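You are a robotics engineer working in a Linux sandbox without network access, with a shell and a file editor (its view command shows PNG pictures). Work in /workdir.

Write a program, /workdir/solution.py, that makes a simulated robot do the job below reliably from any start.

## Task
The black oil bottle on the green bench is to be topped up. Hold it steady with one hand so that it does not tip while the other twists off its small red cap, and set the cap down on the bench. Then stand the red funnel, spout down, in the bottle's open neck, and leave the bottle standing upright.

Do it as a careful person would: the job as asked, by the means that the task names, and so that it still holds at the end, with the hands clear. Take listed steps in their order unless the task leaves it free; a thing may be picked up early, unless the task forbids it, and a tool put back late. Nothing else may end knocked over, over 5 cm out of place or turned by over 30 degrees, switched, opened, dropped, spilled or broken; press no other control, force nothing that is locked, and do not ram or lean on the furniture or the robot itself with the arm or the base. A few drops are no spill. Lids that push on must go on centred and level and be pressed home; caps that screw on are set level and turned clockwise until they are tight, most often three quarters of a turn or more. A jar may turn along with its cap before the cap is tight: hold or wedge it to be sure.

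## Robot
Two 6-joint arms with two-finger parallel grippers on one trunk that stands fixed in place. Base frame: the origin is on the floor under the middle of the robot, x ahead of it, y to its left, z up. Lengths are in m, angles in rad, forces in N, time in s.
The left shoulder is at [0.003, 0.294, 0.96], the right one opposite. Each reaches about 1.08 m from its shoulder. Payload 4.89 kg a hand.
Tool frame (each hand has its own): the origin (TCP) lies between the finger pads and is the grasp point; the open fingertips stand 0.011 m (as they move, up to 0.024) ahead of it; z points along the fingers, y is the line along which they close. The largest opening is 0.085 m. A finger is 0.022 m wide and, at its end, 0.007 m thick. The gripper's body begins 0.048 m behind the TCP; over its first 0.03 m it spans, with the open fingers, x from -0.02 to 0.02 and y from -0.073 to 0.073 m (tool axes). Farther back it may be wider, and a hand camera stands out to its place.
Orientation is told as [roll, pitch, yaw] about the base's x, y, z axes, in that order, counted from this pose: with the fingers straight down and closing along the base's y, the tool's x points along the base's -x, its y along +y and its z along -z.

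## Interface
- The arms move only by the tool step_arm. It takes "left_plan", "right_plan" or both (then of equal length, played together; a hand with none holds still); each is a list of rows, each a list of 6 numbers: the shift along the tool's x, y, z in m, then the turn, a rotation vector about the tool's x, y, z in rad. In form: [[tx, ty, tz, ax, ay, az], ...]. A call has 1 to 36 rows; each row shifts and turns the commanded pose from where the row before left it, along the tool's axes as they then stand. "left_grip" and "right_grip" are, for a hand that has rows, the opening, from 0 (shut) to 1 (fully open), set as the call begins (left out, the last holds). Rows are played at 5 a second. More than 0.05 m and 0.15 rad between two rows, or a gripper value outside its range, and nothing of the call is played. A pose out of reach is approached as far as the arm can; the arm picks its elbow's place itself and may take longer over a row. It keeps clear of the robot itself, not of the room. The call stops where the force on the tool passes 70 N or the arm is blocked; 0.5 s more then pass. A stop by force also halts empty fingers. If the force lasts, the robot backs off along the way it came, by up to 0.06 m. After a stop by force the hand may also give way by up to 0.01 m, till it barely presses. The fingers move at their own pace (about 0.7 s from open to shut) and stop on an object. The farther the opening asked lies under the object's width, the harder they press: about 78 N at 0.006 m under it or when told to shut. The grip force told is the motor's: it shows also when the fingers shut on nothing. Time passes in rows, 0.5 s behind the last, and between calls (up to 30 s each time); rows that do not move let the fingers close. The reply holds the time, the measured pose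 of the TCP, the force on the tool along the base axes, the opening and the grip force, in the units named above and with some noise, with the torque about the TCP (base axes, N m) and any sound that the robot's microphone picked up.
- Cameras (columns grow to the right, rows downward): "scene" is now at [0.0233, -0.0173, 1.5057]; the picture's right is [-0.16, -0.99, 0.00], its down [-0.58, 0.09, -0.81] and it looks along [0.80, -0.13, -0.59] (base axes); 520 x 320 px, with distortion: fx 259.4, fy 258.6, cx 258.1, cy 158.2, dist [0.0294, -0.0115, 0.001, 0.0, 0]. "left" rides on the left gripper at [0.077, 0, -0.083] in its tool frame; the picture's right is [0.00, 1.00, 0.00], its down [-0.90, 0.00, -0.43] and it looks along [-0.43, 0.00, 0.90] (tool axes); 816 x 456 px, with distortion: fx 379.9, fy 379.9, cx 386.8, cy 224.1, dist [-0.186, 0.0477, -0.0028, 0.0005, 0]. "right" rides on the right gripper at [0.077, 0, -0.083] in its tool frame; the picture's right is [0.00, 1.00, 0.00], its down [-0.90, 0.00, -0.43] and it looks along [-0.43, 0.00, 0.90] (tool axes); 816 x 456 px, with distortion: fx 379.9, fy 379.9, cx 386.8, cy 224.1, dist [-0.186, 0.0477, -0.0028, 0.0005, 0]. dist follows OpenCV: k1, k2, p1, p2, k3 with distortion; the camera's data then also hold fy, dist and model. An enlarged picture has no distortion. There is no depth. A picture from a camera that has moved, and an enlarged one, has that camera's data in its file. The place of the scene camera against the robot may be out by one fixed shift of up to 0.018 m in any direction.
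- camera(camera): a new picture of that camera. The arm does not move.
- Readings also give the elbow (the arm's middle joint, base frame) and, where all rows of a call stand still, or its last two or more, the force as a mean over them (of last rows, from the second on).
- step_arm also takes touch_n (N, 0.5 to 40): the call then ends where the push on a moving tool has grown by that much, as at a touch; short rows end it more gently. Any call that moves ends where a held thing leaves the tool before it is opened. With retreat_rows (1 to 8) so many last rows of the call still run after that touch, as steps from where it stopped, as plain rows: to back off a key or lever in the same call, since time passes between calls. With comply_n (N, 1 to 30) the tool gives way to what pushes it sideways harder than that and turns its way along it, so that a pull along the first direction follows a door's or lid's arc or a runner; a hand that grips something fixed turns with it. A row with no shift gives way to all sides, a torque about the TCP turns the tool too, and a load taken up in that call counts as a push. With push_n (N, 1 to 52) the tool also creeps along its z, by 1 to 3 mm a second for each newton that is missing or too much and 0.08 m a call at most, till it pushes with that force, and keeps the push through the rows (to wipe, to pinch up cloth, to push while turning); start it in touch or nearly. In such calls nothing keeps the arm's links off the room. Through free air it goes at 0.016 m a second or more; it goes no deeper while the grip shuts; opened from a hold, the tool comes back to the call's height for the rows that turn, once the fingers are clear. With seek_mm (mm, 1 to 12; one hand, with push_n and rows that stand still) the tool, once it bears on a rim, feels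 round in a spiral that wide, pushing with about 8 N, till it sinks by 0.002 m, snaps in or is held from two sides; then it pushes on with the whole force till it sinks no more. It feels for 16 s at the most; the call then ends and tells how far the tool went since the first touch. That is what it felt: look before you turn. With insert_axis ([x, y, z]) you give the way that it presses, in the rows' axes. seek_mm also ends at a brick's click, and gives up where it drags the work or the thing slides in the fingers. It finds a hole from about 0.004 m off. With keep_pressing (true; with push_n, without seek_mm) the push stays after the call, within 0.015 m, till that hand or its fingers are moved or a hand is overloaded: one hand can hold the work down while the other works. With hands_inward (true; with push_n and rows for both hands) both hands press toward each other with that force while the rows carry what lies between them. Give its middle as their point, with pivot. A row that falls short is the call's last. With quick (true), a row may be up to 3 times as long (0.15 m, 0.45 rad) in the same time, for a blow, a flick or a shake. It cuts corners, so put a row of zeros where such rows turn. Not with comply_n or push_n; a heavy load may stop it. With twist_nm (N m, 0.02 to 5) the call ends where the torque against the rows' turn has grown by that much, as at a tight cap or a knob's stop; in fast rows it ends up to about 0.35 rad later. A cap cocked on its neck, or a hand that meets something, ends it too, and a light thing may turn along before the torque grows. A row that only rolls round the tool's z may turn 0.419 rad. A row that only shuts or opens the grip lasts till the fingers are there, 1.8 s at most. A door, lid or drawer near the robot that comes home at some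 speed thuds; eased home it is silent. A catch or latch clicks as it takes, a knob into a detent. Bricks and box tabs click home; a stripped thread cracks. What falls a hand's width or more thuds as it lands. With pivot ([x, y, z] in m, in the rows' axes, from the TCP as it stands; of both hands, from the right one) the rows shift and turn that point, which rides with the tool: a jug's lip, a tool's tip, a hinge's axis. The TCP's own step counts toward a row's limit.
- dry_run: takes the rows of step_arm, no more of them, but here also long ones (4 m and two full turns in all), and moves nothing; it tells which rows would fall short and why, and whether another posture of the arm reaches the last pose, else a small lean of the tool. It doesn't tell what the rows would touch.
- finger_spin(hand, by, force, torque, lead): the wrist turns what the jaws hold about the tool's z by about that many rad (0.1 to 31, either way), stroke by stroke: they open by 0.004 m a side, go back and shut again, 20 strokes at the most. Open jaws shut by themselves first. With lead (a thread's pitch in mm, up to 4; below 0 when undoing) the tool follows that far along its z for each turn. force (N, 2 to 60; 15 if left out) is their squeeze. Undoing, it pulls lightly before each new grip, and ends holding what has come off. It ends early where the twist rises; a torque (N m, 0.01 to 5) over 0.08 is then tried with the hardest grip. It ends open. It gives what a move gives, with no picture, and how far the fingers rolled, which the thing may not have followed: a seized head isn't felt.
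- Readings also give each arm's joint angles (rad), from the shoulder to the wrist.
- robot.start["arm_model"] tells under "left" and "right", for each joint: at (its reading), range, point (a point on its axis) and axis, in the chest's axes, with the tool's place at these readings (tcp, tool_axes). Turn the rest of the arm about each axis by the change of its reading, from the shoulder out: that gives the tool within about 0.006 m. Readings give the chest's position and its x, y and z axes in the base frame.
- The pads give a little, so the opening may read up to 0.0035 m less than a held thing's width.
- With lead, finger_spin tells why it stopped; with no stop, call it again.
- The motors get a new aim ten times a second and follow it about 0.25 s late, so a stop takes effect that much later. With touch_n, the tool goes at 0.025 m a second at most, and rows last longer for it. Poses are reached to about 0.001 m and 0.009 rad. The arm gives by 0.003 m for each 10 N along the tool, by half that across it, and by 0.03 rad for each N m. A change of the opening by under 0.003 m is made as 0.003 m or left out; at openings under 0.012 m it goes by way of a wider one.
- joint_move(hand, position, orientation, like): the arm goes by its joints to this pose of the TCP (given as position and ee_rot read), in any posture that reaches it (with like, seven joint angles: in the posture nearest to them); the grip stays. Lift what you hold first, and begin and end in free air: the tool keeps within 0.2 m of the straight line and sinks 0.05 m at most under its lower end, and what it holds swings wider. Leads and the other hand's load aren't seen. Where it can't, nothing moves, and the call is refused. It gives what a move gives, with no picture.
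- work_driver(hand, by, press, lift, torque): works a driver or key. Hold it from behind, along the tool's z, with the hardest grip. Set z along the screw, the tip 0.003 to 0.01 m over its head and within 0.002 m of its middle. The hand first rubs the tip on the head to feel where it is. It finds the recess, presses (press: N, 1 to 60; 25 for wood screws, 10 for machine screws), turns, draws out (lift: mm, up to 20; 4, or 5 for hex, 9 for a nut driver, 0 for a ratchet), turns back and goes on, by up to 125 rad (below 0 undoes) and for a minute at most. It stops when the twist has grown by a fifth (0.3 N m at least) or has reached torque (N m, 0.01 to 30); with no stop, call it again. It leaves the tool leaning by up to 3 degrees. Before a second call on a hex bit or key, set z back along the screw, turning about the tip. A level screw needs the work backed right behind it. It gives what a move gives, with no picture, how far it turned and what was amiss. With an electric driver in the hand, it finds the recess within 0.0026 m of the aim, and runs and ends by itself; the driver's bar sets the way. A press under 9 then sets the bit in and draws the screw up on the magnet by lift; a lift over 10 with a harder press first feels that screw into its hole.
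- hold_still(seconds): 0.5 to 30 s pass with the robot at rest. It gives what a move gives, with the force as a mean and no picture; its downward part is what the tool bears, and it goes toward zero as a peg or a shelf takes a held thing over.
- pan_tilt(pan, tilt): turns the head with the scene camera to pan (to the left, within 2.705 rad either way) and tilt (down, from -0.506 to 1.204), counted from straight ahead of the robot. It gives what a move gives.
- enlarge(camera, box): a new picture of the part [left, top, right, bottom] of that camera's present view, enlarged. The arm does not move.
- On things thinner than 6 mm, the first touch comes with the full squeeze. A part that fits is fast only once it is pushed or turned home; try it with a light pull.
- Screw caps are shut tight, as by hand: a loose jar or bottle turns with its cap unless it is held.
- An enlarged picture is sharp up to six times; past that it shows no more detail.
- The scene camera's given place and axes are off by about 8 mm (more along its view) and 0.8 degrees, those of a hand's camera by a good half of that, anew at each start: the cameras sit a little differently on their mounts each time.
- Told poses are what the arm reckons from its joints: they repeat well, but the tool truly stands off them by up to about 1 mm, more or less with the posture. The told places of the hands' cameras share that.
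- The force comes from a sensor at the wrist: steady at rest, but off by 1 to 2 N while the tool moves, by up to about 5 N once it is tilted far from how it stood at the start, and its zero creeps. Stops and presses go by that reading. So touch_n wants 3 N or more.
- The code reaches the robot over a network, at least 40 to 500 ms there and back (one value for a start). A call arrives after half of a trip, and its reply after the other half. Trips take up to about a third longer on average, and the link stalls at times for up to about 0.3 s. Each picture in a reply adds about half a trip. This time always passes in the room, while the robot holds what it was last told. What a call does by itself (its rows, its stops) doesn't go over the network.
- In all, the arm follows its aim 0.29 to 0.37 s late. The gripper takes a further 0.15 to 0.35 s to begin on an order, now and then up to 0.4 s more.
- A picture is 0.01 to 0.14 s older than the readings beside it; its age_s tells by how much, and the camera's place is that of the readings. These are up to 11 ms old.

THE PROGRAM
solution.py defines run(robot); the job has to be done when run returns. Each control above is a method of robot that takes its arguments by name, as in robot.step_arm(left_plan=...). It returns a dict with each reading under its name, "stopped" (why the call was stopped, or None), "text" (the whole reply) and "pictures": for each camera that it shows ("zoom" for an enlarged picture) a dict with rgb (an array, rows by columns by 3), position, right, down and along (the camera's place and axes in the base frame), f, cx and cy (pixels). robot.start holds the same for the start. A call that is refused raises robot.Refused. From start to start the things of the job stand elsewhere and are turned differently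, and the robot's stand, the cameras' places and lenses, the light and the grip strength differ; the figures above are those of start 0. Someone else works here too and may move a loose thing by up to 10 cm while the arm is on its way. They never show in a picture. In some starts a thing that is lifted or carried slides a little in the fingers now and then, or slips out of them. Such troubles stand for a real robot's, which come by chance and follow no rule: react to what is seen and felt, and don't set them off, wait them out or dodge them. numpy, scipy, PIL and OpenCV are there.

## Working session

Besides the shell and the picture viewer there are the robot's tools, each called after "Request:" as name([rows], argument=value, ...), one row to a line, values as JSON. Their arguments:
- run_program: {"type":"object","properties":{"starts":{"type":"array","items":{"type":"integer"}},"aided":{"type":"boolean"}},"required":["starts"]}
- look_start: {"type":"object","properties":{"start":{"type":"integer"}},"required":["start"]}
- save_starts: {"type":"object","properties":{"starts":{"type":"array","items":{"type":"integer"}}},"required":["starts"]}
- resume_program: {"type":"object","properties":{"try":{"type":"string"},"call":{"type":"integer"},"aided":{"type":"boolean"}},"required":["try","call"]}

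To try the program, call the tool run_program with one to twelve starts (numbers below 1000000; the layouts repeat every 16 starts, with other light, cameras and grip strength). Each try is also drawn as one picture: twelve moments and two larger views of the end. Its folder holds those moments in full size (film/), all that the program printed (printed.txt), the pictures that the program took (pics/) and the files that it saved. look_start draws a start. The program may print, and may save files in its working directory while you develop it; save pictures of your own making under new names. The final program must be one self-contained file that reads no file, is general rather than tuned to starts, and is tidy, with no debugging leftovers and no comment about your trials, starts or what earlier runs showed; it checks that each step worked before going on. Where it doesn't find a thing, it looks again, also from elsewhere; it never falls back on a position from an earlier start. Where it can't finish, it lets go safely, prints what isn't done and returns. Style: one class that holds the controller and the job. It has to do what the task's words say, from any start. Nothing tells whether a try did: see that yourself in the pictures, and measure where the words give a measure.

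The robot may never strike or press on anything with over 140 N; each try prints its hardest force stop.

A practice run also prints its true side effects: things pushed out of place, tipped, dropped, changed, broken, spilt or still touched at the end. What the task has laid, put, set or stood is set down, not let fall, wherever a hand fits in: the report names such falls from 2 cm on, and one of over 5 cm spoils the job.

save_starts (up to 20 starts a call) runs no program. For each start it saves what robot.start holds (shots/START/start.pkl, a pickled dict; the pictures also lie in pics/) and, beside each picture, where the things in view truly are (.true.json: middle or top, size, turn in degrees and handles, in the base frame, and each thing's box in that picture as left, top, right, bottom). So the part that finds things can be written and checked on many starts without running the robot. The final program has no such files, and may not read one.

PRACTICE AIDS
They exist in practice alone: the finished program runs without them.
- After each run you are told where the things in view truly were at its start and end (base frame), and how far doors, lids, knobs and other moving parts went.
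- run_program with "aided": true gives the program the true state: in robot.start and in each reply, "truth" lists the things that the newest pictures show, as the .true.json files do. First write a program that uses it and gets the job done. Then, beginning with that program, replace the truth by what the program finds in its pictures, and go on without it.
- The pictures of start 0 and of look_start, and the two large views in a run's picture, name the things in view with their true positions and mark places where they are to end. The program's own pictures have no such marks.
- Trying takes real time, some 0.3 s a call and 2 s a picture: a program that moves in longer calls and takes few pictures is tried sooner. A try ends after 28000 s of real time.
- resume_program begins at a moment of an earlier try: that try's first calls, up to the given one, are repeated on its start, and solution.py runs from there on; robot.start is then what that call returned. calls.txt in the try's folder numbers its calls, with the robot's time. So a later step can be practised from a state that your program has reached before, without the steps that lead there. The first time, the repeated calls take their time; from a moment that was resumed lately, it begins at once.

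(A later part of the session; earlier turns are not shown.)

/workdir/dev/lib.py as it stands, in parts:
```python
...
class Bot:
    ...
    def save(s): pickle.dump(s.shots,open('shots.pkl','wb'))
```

Request:
run_program(starts=[32,33,34,35,36,37,38,39,40,41,42,43], aided=true)

```text
start 32: the program ran to its end; ended at 17 s after 14 calls; force stops 0; side effects: none; picture: runs/013_start32/film.png
truly, at the start (base frame, m): way oil bottle middle [0.859, 0.113, 0.961], turned -140.0 degrees; funnel middle [0.856, -0.252, 0.912], turned 109.0 degrees
truly, at the end (base frame, m): way oil bottle middle [0.859, 0.113, 0.961], turned -140.0 degrees; funnel middle [0.856, -0.252, 0.912], turned 109.0 degrees; flat file middle [1.004, -0.27, 0.86], turned -86.0 degrees; lid middle [0.859, 0.113, 1.065], turned -140.0 degrees; plug gauge middle [1.09, -0.255, 0.858], turned -95.0 degrees; burred adapter plate middle [1.001, -0.04, 0.855], turned -94.0 degrees; hand countersink middle [1.158, -0.266, 0.862], turned -82.0 degrees; job card middle [1.02, -0.53, 0.851], turned -87.0 degrees; drilled adapter plate middle [0.991, 0.08, 0.855], turned -87.0 degrees; rubber stamp middle [1.15, -0.55, 0.889], turned -90.0 degrees

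start 33: the program ran to its end; ended at 16 s after 14 calls; force stops 0; side effects: none; picture: runs/013_start33/film.png
truly, at the start (base frame, m): way oil bottle middle [0.769, 0.174, 0.961], turned -153.0 degrees; funnel middle [0.84, -0.201, 0.912], turned -94.0 degrees; lid middle [0.769, 0.174, 1.065], turned -153.0 degrees
truly, at the end (base frame, m): way oil bottle middle [0.769, 0.174, 0.961], turned -153.0 degrees; funnel middle [0.915, -0.148, 0.912], turned -128.0 degrees; flat file middle [1.004, -0.27, 0.86], turned -86.0 degrees; lid middle [0.769, 0.174, 1.065], turned -153.0 degrees; plug gauge middle [1.09, -0.255, 0.858], turned -95.0 degrees; burred adapter plate middle [1.098, -0.04, 0.855], turned -94.0 degrees; hand countersink middle [1.158, -0.266, 0.862], turned -82.0 degrees; drilled adapter plate middle [1.088, 0.08, 0.855], turned -87.0 degrees; tapping fixture toggle clamp middle [1.3, -0.038, 0.933], turned to 85.0 degrees (shut 0.0, open 85.0); milled pump housing middle [1.05, 0.23, 0.865], turned -87.0 degrees; job card middle [1.02, -0.53, 0.851], turned -87.0 degrees; tapping fixture clamp arm middle [1.3, 0.015, 0.946], turned to 85.0 degrees (shut 0.0, open 85.0)
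truly, parts that move: tapping fixture toggle clamp turns from 0 (shut) to 85 (open) degrees: 85 at the start, 85 to 85 on the way, 85 at the end; tapping fixture clamp arm turns from 0 (shut) to 85 (open) degrees: 85 at the start, 85 to 85 on the way, 85 at the end

start 34: the program ran to its end; ended at 18 s after 14 calls; force stops 0; side effects: none; picture: runs/013_start34/film.png
truly, at the start (base frame, m): way oil bottle middle [0.835, 0.134, 0.961], turned 179.0 degrees; funnel middle [0.769, -0.233, 0.912], turned 58.0 degrees
truly, at the end (base frame, m): way oil bottle middle [0.835, 0.134, 0.961], turned 179.0 degrees; funnel middle [0.845, -0.2, 0.912], turned 59.0 degrees; flat file middle [0.954, -0.27, 0.86], turned -86.0 degrees; lid middle [0.835, 0.134, 1.065], turned 179.0 degrees; plug gauge middle [1.04, -0.255, 0.858], turned -95.0 degrees; hand countersink middle [1.108, -0.266, 0.862], turned -82.0 degrees; burred adapter plate middle [1.086, -0.04, 0.855], turned -94.0 degrees; job card middle [0.97, -0.53, 0.851], turned -87.0 degrees; drilled adapter plate middle [1.076, 0.08, 0.855], turned -87.0 degrees; rubber stamp middle [1.1, -0.55, 0.889], turned -90.0 degrees; milled pump housing middle [1.0, 0.23, 0.865], turned -87.0 degrees

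start 35: the program ran to its end; ended at 20 s after 14 calls; force stops 0; side effects: none; picture: runs/013_start35/film.png
truly, at the start (base frame, m): way oil bottle middle [0.95, 0.07, 0.961], turned -135.0 degrees; funnel middle [0.842, -0.092, 0.912], turned 171.0 degrees
truly, at the end (base frame, m): way oil bottle middle [0.95, 0.07, 0.961], turned -135.0 degrees; funnel middle [0.932, -0.1, 0.912], turned 173.0 degrees; burred adapter plate middle [1.1, -0.072, 0.855], turned -94.0 degrees; flat file middle [1.054, -0.27, 0.86], turned -86.0 degrees; lid middle [0.95, 0.07, 1.065], turned -135.0 degrees; drilled adapter plate middle [1.09, 0.048, 0.855], turned -87.0 degrees; plug gauge middle [1.14, -0.255, 0.858], turned -95.0 degrees; hand countersink middle [1.208, -0.266, 0.862], turned -82.0 degrees; milled pump housing middle [1.1, 0.23, 0.865], turned -87.0 degrees; tapping fixture toggle clamp middle [1.35, -0.038, 0.933], turned to 85.0 degrees (shut 0.0, open 85.0); tapping fixture clamp arm middle [1.35, 0.015, 0.946], turned to 85.0 degrees (shut 0.0, open 85.0)
truly, parts that move: tapping fixture toggle clamp turns from 0 (shut) to 85 (open) degrees: 85 at the start, 85 to 85 on the way, 85 at the end; tapping fixture clamp arm turns from 0 (shut) to 85 (open) degrees: 85 at the start, 85 to 85 on the way, 85 at the end

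start 36: the program ran to its end; ended at 20 s after 14 calls; force stops 0; side effects: none; picture: runs/013_start36/film.png
truly, at the start (base frame, m): way oil bottle middle [0.808, 0.342, 0.961], turned -85.0 degrees; funnel middle [0.739, -0.12, 0.912], turned -122.0 degrees
truly, at the end (base frame, m): way oil bottle middle [0.808, 0.342, 0.961], turned -85.0 degrees; funnel middle [0.725, -0.174, 0.912], turned -122.0 degrees; lid middle [0.808, 0.342, 1.065], turned -85.0 degrees; flat file middle [0.954, -0.27, 0.86], turned -86.0 degrees; burred adapter plate middle [0.93, -0.04, 0.855], turned -94.0 degrees; drilled adapter plate middle [0.92, 0.08, 0.855], turned -87.0 degrees; plug gauge middle [1.04, -0.255, 0.858], turned -95.0 degrees; hand countersink middle [1.108, -0.266, 0.862], turned -82.0 degrees; job card middle [0.97, -0.53, 0.851], turned -87.0 degrees

start 37: the program crashed; ended at 7 s after 7 calls; force stops 0; side effects: none; picture: runs/013_start37/film.png
truly, at the start (base frame, m): way oil bottle middle [0.857, 0.298, 0.961], turned 127.0 degrees; funnel middle [0.792, -0.041, 0.912], turned 98.0 degrees
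truly, at the end (base frame, m): way oil bottle middle [0.857, 0.298, 0.961], turned 127.0 degrees; funnel middle [0.792, -0.041, 0.912], turned 98.0 degrees; lid middle [0.857, 0.298, 1.065], turned 127.0 degrees; washed pump housing middle [1.0, 0.4, 0.865], turned -91.0 degrees; milled pump housing middle [1.0, 0.28, 0.865], turned -87.0 degrees
Traceback (most recent call last):
  File "solution.py", line 108, in run
    b.jmove('right',G-0.2*z+[0,0,0.06],R,-1); keep('right','far')
    ~~~~~~~^^^^^^^^^^^^^^^^^^^^^^^^^^^^^^^^^
  File "solution.py", line 82, in jmove
    rep=s.note(s.r.joint_move(hand=h,position=list(map(float,p)),orientation=list(map(float,to_rpy(R))),like=list(map(float,q))))
               ~~~~~~~~~~~~~~^^^^^^^^^^^^^^^^^^^^^^^^^^^^^^^^^^^^^^^^^^^^^^^^^^^^^^^^^^^^^^^^^^^^^^^^^^^^^^^^^^^^^^^^^^^^^^^^^^^
Refused: it found no way there; nothing moved

start 38: the program ran to its end; ended at 16 s after 14 calls; force stops 0; side effects: none; picture: runs/013_start38/film.png
truly, at the start (base frame, m): way oil bottle middle [0.771, 0.233, 0.961], turned 15.0 degrees; funnel middle [0.831, -0.177, 0.912], turned -128.0 degrees; lid middle [0.771, 0.233, 1.065], turned 15.0 degrees
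truly, at the end (base frame, m): way oil bottle middle [0.771, 0.233, 0.961], turned 15.0 degrees; funnel middle [0.859, -0.116, 0.912], turned -126.0 degrees; flat file middle [1.004, -0.22, 0.86], turned -86.0 degrees; lid middle [0.771, 0.233, 1.065], turned 15.0 degrees; plug gauge middle [1.09, -0.205, 0.858], turned -95.0 degrees; burred adapter plate middle [1.116, 0.01, 0.855], turned -94.0 degrees; hand countersink middle [1.158, -0.216, 0.862], turned -82.0 degrees; drilled adapter plate middle [1.106, 0.13, 0.855], turned -87.0 degrees; job card middle [1.02, -0.48, 0.851], turned -87.0 degrees; milled pump housing middle [1.05, 0.28, 0.865], turned -87.0 degrees

start 39: the program crashed; ended at 8 s after 7 calls; force stops 0; side effects: none; picture: runs/013_start39/film.png
truly, at the start (base frame, m): way oil bottle middle [0.879, 0.368, 0.961], turned 21.0 degrees; funnel middle [0.824, -0.22, 0.912], turned 157.0 degrees
truly, at the end (base frame, m): way oil bottle middle [0.879, 0.368, 0.961], turned 21.0 degrees; funnel middle [0.824, -0.22, 0.912], turned 157.0 degrees; lid middle [0.879, 0.368, 1.065], turned 21.0 degrees
Traceback (most recent call last):
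  File "solution.py", line 108, in run
    b.jmove('right',G-0.2*z+[0,0,0.06],R,-1); keep('right','far')
    ~~~~~~~^^^^^^^^^^^^^^^^^^^^^^^^^^^^^^^^^
  File "solution.py", line 82, in jmove
    rep=s.note(s.r.joint_move(hand=h,position=list(map(float,p)),orientation=list(map(float,to_rpy(R))),like=list(map(float,q))))
               ~~~~~~~~~~~~~~^^^^^^^^^^^^^^^^^^^^^^^^^^^^^^^^^^^^^^^^^^^^^^^^^^^^^^^^^^^^^^^^^^^^^^^^^^^^^^^^^^^^^^^^^^^^^^^^^^^
Refused: it found no way there; nothing moved

start 40: the program ran to its end; ended at 23 s after 14 calls; force stops 0; side effects: none; picture: runs/013_start40/film.png
truly, at the start (base frame, m): way oil bottle middle [0.823, 0.001, 0.961], turned 66.0 degrees; funnel middle [0.883, -0.296, 0.912], turned -167.0 degrees
truly, at the end (base frame, m): way oil bottle middle [0.823, 0.001, 0.961], turned 66.0 degrees; funnel middle [0.883, -0.296, 0.912], turned -167.0 degrees; flat file middle [1.054, -0.32, 0.86], turned -86.0 degrees; lid middle [0.823, 0.001, 1.065], turned 66.0 degrees; burred adapter plate middle [1.012, -0.09, 0.855], turned -94.0 degrees; plug gauge middle [1.14, -0.305, 0.858], turned -95.0 degrees; hand countersink middle [1.208, -0.316, 0.862], turned -82.0 degrees; job card middle [1.07, -0.58, 0.851], turned -87.0 degrees; drilled adapter plate middle [1.002, 0.03, 0.855], turned -87.0 degrees; rubber stamp middle [1.2, -0.6, 0.889], turned -90.0 degrees

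start 41: the program ran to its end; ended at 19 s after 14 calls; force stops 0; side effects: none; picture: runs/013_start41/film.png
truly, at the start (base frame, m): way oil bottle middle [0.843, 0.122, 0.961], turned 42.0 degrees; funnel middle [0.899, -0.243, 0.912], turned 127.0 degrees
truly, at the end (base frame, m): way oil bottle middle [0.843, 0.122, 0.961], turned 42.0 degrees; funnel middle [0.899, -0.243, 0.912], turned 127.0 degrees; flat file middle [1.054, -0.27, 0.86], turned -86.0 degrees; lid middle [0.843, 0.122, 1.065], turned 42.0 degrees; plug gauge middle [1.14, -0.255, 0.858], turned -95.0 degrees; burred adapter plate middle [1.032, -0.04, 0.855], turned -94.0 degrees; hand countersink middle [1.208, -0.266, 0.862], turned -82.0 degrees; job card middle [1.07, -0.53, 0.851], turned -87.0 degrees; drilled adapter plate middle [1.022, 0.08, 0.855], turned -87.0 degrees; rubber stamp middle [1.2, -0.55, 0.889], turned -90.0 degrees

start 42: the program ran to its end; ended at 19 s after 14 calls; force stops 0; side effects: none; picture: runs/013_start42/film.png
truly, at the start (base frame, m): way oil bottle middle [0.789, 0.069, 0.961], turned 106.0 degrees; funnel middle [0.964, -0.041, 0.912], turned 67.0 degrees; lid middle [0.789, 0.069, 1.065], turned 106.0 degrees
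truly, at the end (base frame, m): way oil bottle middle [0.789, 0.069, 0.961], turned 106.0 degrees; funnel middle [0.964, -0.041, 0.912], turned 67.0 degrees; burred adapter plate middle [1.111, -0.04, 0.855], turned -94.0 degrees; lid middle [0.789, 0.069, 1.065], turned 106.0 degrees; flat file middle [1.004, -0.27, 0.86], turned -86.0 degrees; drilled adapter plate middle [1.101, 0.08, 0.855], turned -87.0 degrees; plug gauge middle [1.09, -0.255, 0.858], turned -95.0 degrees; hand countersink middle [1.158, -0.266, 0.862], turned -82.0 degrees; milled pump housing middle [1.05, 0.23, 0.865], turned -87.0 degrees; tapping fixture toggle clamp middle [1.3, -0.038, 0.933], turned to 85.0 degrees (shut 0.0, open 85.0); tapping fixture clamp arm middle [1.3, 0.015, 0.946], turned to 85.0 degrees (shut 0.0, open 85.0); oil stone middle [1.16, 0.29, 0.86], turned -80.0 degrees; tapping slide middle [1.3, 0.098, 1.107], slid to 0.0 (shut 0.0, open 0.063); washed pump housing middle [1.05, 0.35, 0.865], turned -91.0 degrees; tapping crank middle [1.3, 0.08, 1.166], turned to 0.0 degrees (shut 0.0, open 360.0)
truly, parts that move: tapping fixture toggle clamp turns from 0 (shut) to 85 (open) degrees: 85 at the start, 85 to 85 on the way, 85 at the end; tapping fixture clamp arm turns from 0 (shut) to 85 (open) degrees: 85 at the start, 85 to 85 on the way, 85 at the end; tapping slide slides from 0 (shut) to 63 (open) mm: 0 at the start, 0 to 0 on the way, 0 at the end; tapping crank turns from 0 (shut) to 360 (open) degrees: 0 at the start, 0 to 0 on the way, 0 at the end

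start 43: the program ran to its end; ended at 20 s after 14 calls; force stops 0; side effects: none; picture: runs/013_start43/film.png
truly, at the start (base frame, m): way oil bottle middle [0.806, 0.085, 0.961], turned 4.0 degrees; funnel middle [0.794, -0.25, 0.912], turned 97.0 degrees
truly, at the end (base frame, m): way oil bottle middle [0.806, 0.085, 0.961], turned 4.0 degrees; funnel middle [0.794, -0.25, 0.912], turned 97.0 degrees; lid middle [0.806, 0.085, 1.065], turned 4.0 degrees; flat file middle [1.004, -0.27, 0.86], turned -86.0 degrees; burred adapter plate middle [0.98, -0.04, 0.855], turned -94.0 degrees; plug gauge middle [1.09, -0.255, 0.858], turned -95.0 degrees; job card middle [1.02, -0.53, 0.851], turned -87.0 degrees; hand countersink middle [1.158, -0.266, 0.862], turned -82.0 degrees; drilled adapter plate middle [0.97, 0.08, 0.855], turned -87.0 degrees
```

Request:
run_program(starts=[44,45,46,47,48,49,50,51,52,53,54,55], aided=true)

```text
start 44: the program ran to its end; ended at 19 s after 14 calls; force stops 0; side effects: none; picture: runs/014_start44/film.png
truly, at the start (base frame, m): way oil bottle middle [0.868, 0.068, 0.961], turned 170.0 degrees; funnel middle [0.822, -0.076, 0.912], turned -52.0 degrees
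truly, at the end (base frame, m): way oil bottle middle [0.868, 0.068, 0.961], turned 170.0 degrees; funnel middle [0.852, -0.123, 0.912], turned -41.0 degrees; flat file middle [0.954, -0.27, 0.86], turned -86.0 degrees; burred adapter plate middle [1.0, -0.104, 0.855], turned -94.0 degrees; lid middle [0.868, 0.068, 1.065], turned 170.0 degrees; drilled adapter plate middle [0.99, 0.016, 0.855], turned -87.0 degrees; plug gauge middle [1.04, -0.255, 0.858], turned -95.0 degrees; hand countersink middle [1.108, -0.266, 0.862], turned -82.0 degrees; milled pump housing middle [1.0, 0.23, 0.865], turned -87.0 degrees; tapping fixture toggle clamp middle [1.25, -0.038, 0.933], turned to 85.0 degrees (shut 0.0, open 85.0); tapping fixture clamp arm middle [1.25, 0.015, 0.946], turned to 85.0 degrees (shut 0.0, open 85.0); job card middle [0.97, -0.53, 0.851], turned -87.0 degrees
truly, parts that move: tapping fixture toggle clamp turns from 0 (shut) to 85 (open) degrees: 85 at the start, 85 to 85 on the way, 85 at the end; tapping fixture clamp arm turns from 0 (shut) to 85 (open) degrees: 85 at the start, 85 to 85 on the way, 85 at the end

start 45: the program ran to its end; ended at 18 s after 14 calls; force stops 0; side effects: none; picture: runs/014_start45/film.png
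truly, at the start (base frame, m): way oil bottle middle [0.829, 0.052, 0.961], turned -113.0 degrees; funnel middle [0.9, -0.222, 0.912], turned -97.0 degrees
truly, at the end (base frame, m): way oil bottle middle [0.829, 0.052, 0.961], turned -113.0 degrees; funnel middle [0.9, -0.222, 0.912], turned -97.0 degrees; flat file middle [1.004, -0.32, 0.86], turned -86.0 degrees; burred adapter plate middle [1.007, -0.09, 0.855], turned -94.0 degrees; lid middle [0.829, 0.052, 1.065], turned -113.0 degrees; plug gauge middle [1.09, -0.305, 0.858], turned -95.0 degrees; drilled adapter plate middle [0.997, 0.03, 0.855], turned -87.0 degrees; hand countersink middle [1.158, -0.316, 0.862], turned -82.0 degrees; job card middle [1.02, -0.58, 0.851], turned -87.0 degrees; tapping fixture toggle clamp middle [1.3, -0.088, 0.933], turned to 85.0 degrees (shut 0.0, open 85.0); milled pump housing middle [1.05, 0.18, 0.865], turned -87.0 degrees; tapping fixture clamp arm middle [1.3, -0.035, 0.946], turned to 85.0 degrees (shut 0.0, open 85.0)
truly, parts that move: tapping fixture toggle clamp turns from 0 (shut) to 85 (open) degrees: 85 at the start, 85 to 85 on the way, 85 at the end; tapping fixture clamp arm turns from 0 (shut) to 85 (open) degrees: 85 at the start, 85 to 85 on the way, 85 at the end

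start 46: the program ran to its end; ended at 16 s after 14 calls; force stops 0; side effects: none; picture: runs/014_start46/film.png
truly, at the start (base frame, m): way oil bottle middle [0.785, 0.316, 0.961], turned 83.0 degrees; funnel middle [0.822, -0.121, 0.912], turned -12.0 degrees; lid middle [0.785, 0.316, 1.065], turned 83.0 degrees
truly, at the end (base frame, m): way oil bottle middle [0.785, 0.316, 0.961], turned 83.0 degrees; funnel middle [0.822, -0.121, 0.912], turned -12.0 degrees; lid middle [0.785, 0.316, 1.065], turned 83.0 degrees; burred adapter plate middle [1.057, -0.04, 0.855], turned -94.0 degrees; flat file middle [1.054, -0.27, 0.86], turned -86.0 degrees; drilled adapter plate middle [1.047, 0.08, 0.855], turned -87.0 degrees; plug gauge middle [1.14, -0.255, 0.858], turned -95.0 degrees; hand countersink middle [1.208, -0.266, 0.862], turned -82.0 degrees

start 47: the program ran to its end; ended at 21 s after 14 calls; force stops 0; side effects: none; picture: runs/014_start47/film.png
truly, at the start (base frame, m): way oil bottle middle [0.769, 0.306, 0.961], turned -123.0 degrees; funnel middle [0.839, -0.296, 0.912], turned -76.0 degrees
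truly, at the end (base frame, m): way oil bottle middle [0.769, 0.306, 0.961], turned -123.0 degrees; funnel middle [0.839, -0.296, 0.912], turned -76.0 degrees; flat file middle [0.954, -0.32, 0.86], turned -86.0 degrees; lid middle [0.769, 0.306, 1.065], turned -123.0 degrees; plug gauge middle [1.04, -0.305, 0.858], turned -95.0 degrees; burred adapter plate middle [0.944, -0.09, 0.855], turned -94.0 degrees; hand countersink middle [1.108, -0.316, 0.862], turned -82.0 degrees; job card middle [0.97, -0.58, 0.851], turned -87.0 degrees; drilled adapter plate middle [0.934, 0.03, 0.855], turned -87.0 degrees; rubber stamp middle [1.1, -0.6, 0.889], turned -90.0 degrees

start 48: the program ran to its end; ended at 25 s after 14 calls; force stops 0; side effects: none; picture: runs/014_start48/film.png
truly, at the start (base frame, m): way oil bottle middle [0.859, 0.113, 0.961], turned -140.0 degrees; funnel middle [0.856, -0.252, 0.912], turned 109.0 degrees
truly, at the end (base frame, m): way oil bottle middle [0.859, 0.113, 0.961], turned -140.0 degrees; funnel middle [0.885, -0.299, 0.912], turned 110.0 degrees; flat file middle [1.004, -0.27, 0.86], turned -86.0 degrees; lid middle [0.859, 0.113, 1.065], turned -140.0 degrees; plug gauge middle [1.09, -0.255, 0.858], turned -95.0 degrees; job card middle [1.02, -0.53, 0.851], turned -87.0 degrees; hand countersink middle [1.158, -0.266, 0.862], turned -82.0 degrees; burred adapter plate middle [1.001, -0.04, 0.855], turned -94.0 degrees; rubber stamp middle [1.15, -0.55, 0.889], turned -90.0 degrees; drilled adapter plate middle [0.991, 0.08, 0.855], turned -87.0 degrees; marker power switch middle [1.265, -0.475, 0.905], turned to 0.0 degrees (shut 0.0, open 90.0); ink pad middle [1.1, -0.68, 0.858], turned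 -90.0 degrees
truly, parts that move: marker power switch turns from 0 (shut) to 90 (open) degrees: 0 at the start, 0 to 0 on the way, 0 at the end

start 49: the program ran to its end; ended at 21 s after 14 calls; force stops 0; side effects: none; picture: runs/014_start49/film.png
truly, at the start (base frame, m): way oil bottle middle [0.769, 0.174, 0.961], turned -153.0 degrees; funnel middle [0.84, -0.201, 0.912], turned -94.0 degrees
truly, at the end (base frame, m): way oil bottle middle [0.769, 0.174, 0.961], turned -153.0 degrees; funnel middle [0.84, -0.201, 0.912], turned -94.0 degrees; flat file middle [1.004, -0.27, 0.86], turned -86.0 degrees; lid middle [0.769, 0.174, 1.065], turned -153.0 degrees; plug gauge middle [1.09, -0.255, 0.858], turned -95.0 degrees; burred adapter plate middle [1.098, -0.04, 0.855], turned -94.0 degrees; hand countersink middle [1.158, -0.266, 0.862], turned -82.0 degrees; drilled adapter plate middle [1.088, 0.08, 0.855], turned -87.0 degrees; job card middle [1.02, -0.53, 0.851], turned -87.0 degrees

start 50: the program ran to its end; ended at 20 s after 14 calls; force stops 0; side effects: none; picture: runs/014_start50/film.png
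truly, at the start (base frame, m): way oil bottle middle [0.835, 0.134, 0.961], turned 179.0 degrees; funnel middle [0.769, -0.233, 0.912], turned 58.0 degrees
truly, at the end (base frame, m): way oil bottle middle [0.835, 0.134, 0.961], turned 179.0 degrees; funnel middle [0.839, -0.295, 0.912], turned 59.0 degrees; flat file middle [0.954, -0.27, 0.86], turned -86.0 degrees; lid middle [0.835, 0.134, 1.065], turned 179.0 degrees; plug gauge middle [1.04, -0.255, 0.858], turned -95.0 degrees; job card middle [0.97, -0.53, 0.851], turned -87.0 degrees; hand countersink middle [1.108, -0.266, 0.862], turned -82.0 degrees; rubber stamp middle [1.1, -0.55, 0.889], turned -90.0 degrees; burred adapter plate middle [1.086, -0.04, 0.855], turned -94.0 degrees; marker power switch middle [1.215, -0.475, 0.905], turned to 0.0 degrees (shut 0.0, open 90.0); ink pad middle [1.05, -0.68, 0.858], turned -90.0 degrees; milled pump housing middle [1.0, 0.23, 0.865], turned -87.0 degrees
truly, parts that move: marker power switch turns from 0 (shut) to 90 (open) degrees: 0 at the start, 0 to 0 on the way, 0 at the end

start 51: the program ran to its end; ended at 21 s after 14 calls; force stops 0; side effects: none; picture: runs/014_start51/film.png
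truly, at the start (base frame, m): way oil bottle middle [0.95, 0.07, 0.961], turned -135.0 degrees; funnel middle [0.842, -0.092, 0.912], turned 171.0 degrees
truly, at the end (base frame, m): way oil bottle middle [0.95, 0.07, 0.961], turned -135.0 degrees; funnel middle [0.842, -0.092, 0.912], turned 171.0 degrees; lid middle [0.95, 0.07, 1.065], turned -135.0 degrees; flat file middle [1.054, -0.27, 0.86], turned -86.0 degrees; burred adapter plate middle [1.1, -0.072, 0.855], turned -94.0 degrees; drilled adapter plate middle [1.09, 0.048, 0.855], turned -87.0 degrees; plug gauge middle [1.14, -0.255, 0.858], turned -95.0 degrees; hand countersink middle [1.208, -0.266, 0.862], turned -82.0 degrees; milled pump housing middle [1.1, 0.23, 0.865], turned -87.0 degrees

start 52: the program ran to its end; ended at 22 s after 14 calls; force stops 0; side effects: none; picture: runs/014_start52/film.png
truly, at the start (base frame, m): way oil bottle middle [0.808, 0.342, 0.961], turned -85.0 degrees; funnel middle [0.739, -0.12, 0.912], turned -122.0 degrees
truly, at the end (base frame, m): way oil bottle middle [0.808, 0.342, 0.961], turned -85.0 degrees; funnel middle [0.739, -0.12, 0.912], turned -122.0 degrees; lid middle [0.808, 0.342, 1.065], turned -85.0 degrees; burred adapter plate middle [0.93, -0.04, 0.855], turned -94.0 degrees; flat file middle [0.954, -0.27, 0.86], turned -86.0 degrees; drilled adapter plate middle [0.92, 0.08, 0.855], turned -87.0 degrees; plug gauge middle [1.04, -0.255, 0.858], turned -95.0 degrees; hand countersink middle [1.108, -0.266, 0.862], turned -82.0 degrees; milled pump housing middle [1.0, 0.23, 0.865], turned -87.0 degrees

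start 53: the program ran to its end; ended at 16 s after 14 calls; force stops 0; side effects: none; picture: runs/014_start53/film.png
truly, at the start (base frame, m): way oil bottle middle [0.857, 0.298, 0.961], turned 128.0 degrees; funnel middle [0.792, -0.041, 0.912], turned 98.0 degrees; lid middle [0.857, 0.298, 1.065], turned 127.0 degrees
truly, at the end (base frame, m): way oil bottle middle [0.857, 0.298, 0.961], turned 128.0 degrees; funnel middle [0.792, -0.041, 0.912], turned 98.0 degrees; lid middle [0.857, 0.298, 1.065], turned 127.0 degrees; burred adapter plate middle [0.964, 0.01, 0.855], turned -94.0 degrees; flat file middle [0.954, -0.22, 0.86], turned -86.0 degrees; drilled adapter plate middle [0.954, 0.13, 0.855], turned -87.0 degrees; plug gauge middle [1.04, -0.205, 0.858], turned -95.0 degrees; hand countersink middle [1.108, -0.216, 0.862], turned -82.0 degrees; milled pump housing middle [1.0, 0.28, 0.865], turned -87.0 degrees; washed pump housing middle [1.0, 0.4, 0.865], turned -91.0 degrees

start 54: the program ran to its end; ended at 20 s after 14 calls; force stops 0; side effects: none; picture: runs/014_start54/film.png
truly, at the start (base frame, m): way oil bottle middle [0.771, 0.233, 0.961], turned 15.0 degrees; funnel middle [0.831, -0.177, 0.912], turned -128.0 degrees; lid middle [0.771, 0.233, 1.065], turned 15.0 degrees
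truly, at the end (base frame, m): way oil bottle middle [0.771, 0.233, 0.961], turned 15.0 degrees; funnel middle [0.831, -0.177, 0.912], turned -128.0 degrees; flat file middle [1.004, -0.22, 0.86], turned -86.0 degrees; lid middle [0.771, 0.233, 1.065], turned 15.0 degrees; plug gauge middle [1.09, -0.205, 0.858], turned -95.0 degrees; hand countersink middle [1.158, -0.216, 0.862], turned -82.0 degrees; burred adapter plate middle [1.116, 0.01, 0.855], turned -94.0 degrees; job card middle [1.02, -0.48, 0.851], turned -87.0 degrees; drilled adapter plate middle [1.106, 0.13, 0.855], turned -87.0 degrees

start 55: the program ran to its end; ended at 17 s after 14 calls; force stops 0; side effects: none; picture: runs/014_start55/film.png
truly, at the start (base frame, m): way oil bottle middle [0.879, 0.368, 0.961], turned 21.0 degrees; funnel middle [0.824, -0.22, 0.912], turned 157.0 degrees
truly, at the end (base frame, m): way oil bottle middle [0.879, 0.368, 0.961], turned 21.0 degrees; funnel middle [0.847, -0.269, 0.912], turned 151.0 degrees; flat file middle [1.004, -0.22, 0.86], turned -86.0 degrees; lid middle [0.879, 0.368, 1.065], turned 21.0 degrees; plug gauge middle [1.09, -0.205, 0.858], turned -95.0 degrees; job card middle [1.02, -0.48, 0.851], turned -87.0 degrees; hand countersink middle [1.158, -0.216, 0.862], turned -82.0 degrees; rubber stamp middle [1.15, -0.5, 0.889], turned -90.0 degrees; burred adapter plate middle [1.096, 0.01, 0.855], turned -94.0 degrees; ink pad middle [1.1, -0.63, 0.858], turned -90.0 degrees; marker power switch middle [1.265, -0.425, 0.905], turned to 0.0 degrees (shut 0.0, open 90.0)
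truly, parts that move: marker power switch turns from 0 (shut) to 90 (open) degrees: 0 at the start, 0 to 0 on the way, 0 at the end
```

```bash
cd /workdir; cat > dev/t1.py <<'E'
import sys,glob; sys.path.insert(0,'dev')
from lib import *
from PIL import Image
D={int(f.split('start')[1].split('/')[0]):pickle.load(open(f,'rb')) for f in glob.glob('runs/01[34]_start*/views.pkl')}
pickle.dump(D,open('dev/data1.pkl','wb'))
print(sorted(D))
rows=[]
for s in (32,35,42,53):
    rows.append(np.hstack([v['rgb'] for v in D[s] if v['tag']=='survey']))
Image.fromarray(np.vstack(rows)).save('pics/s.png')
rows=[]
for s in (32,35,42,53):
    rows.append(np.hstack([v['rgb'] for v in D[s] if v['tag'] in('close','near','at')]))
im=Image.fromarray(np.vstack(rows)); im.resize((im.width*3//4,im.height*3//4),Image.LANCZOS).save('pics/s2.png')
E
python dev/t1.py
```

```text
[32, 33, 34, 35, 36, 38, 40, 41, 42, 43, 44, 45, 46, 47, 48, 49, 50, 51, 52, 53, 54, 55]
```

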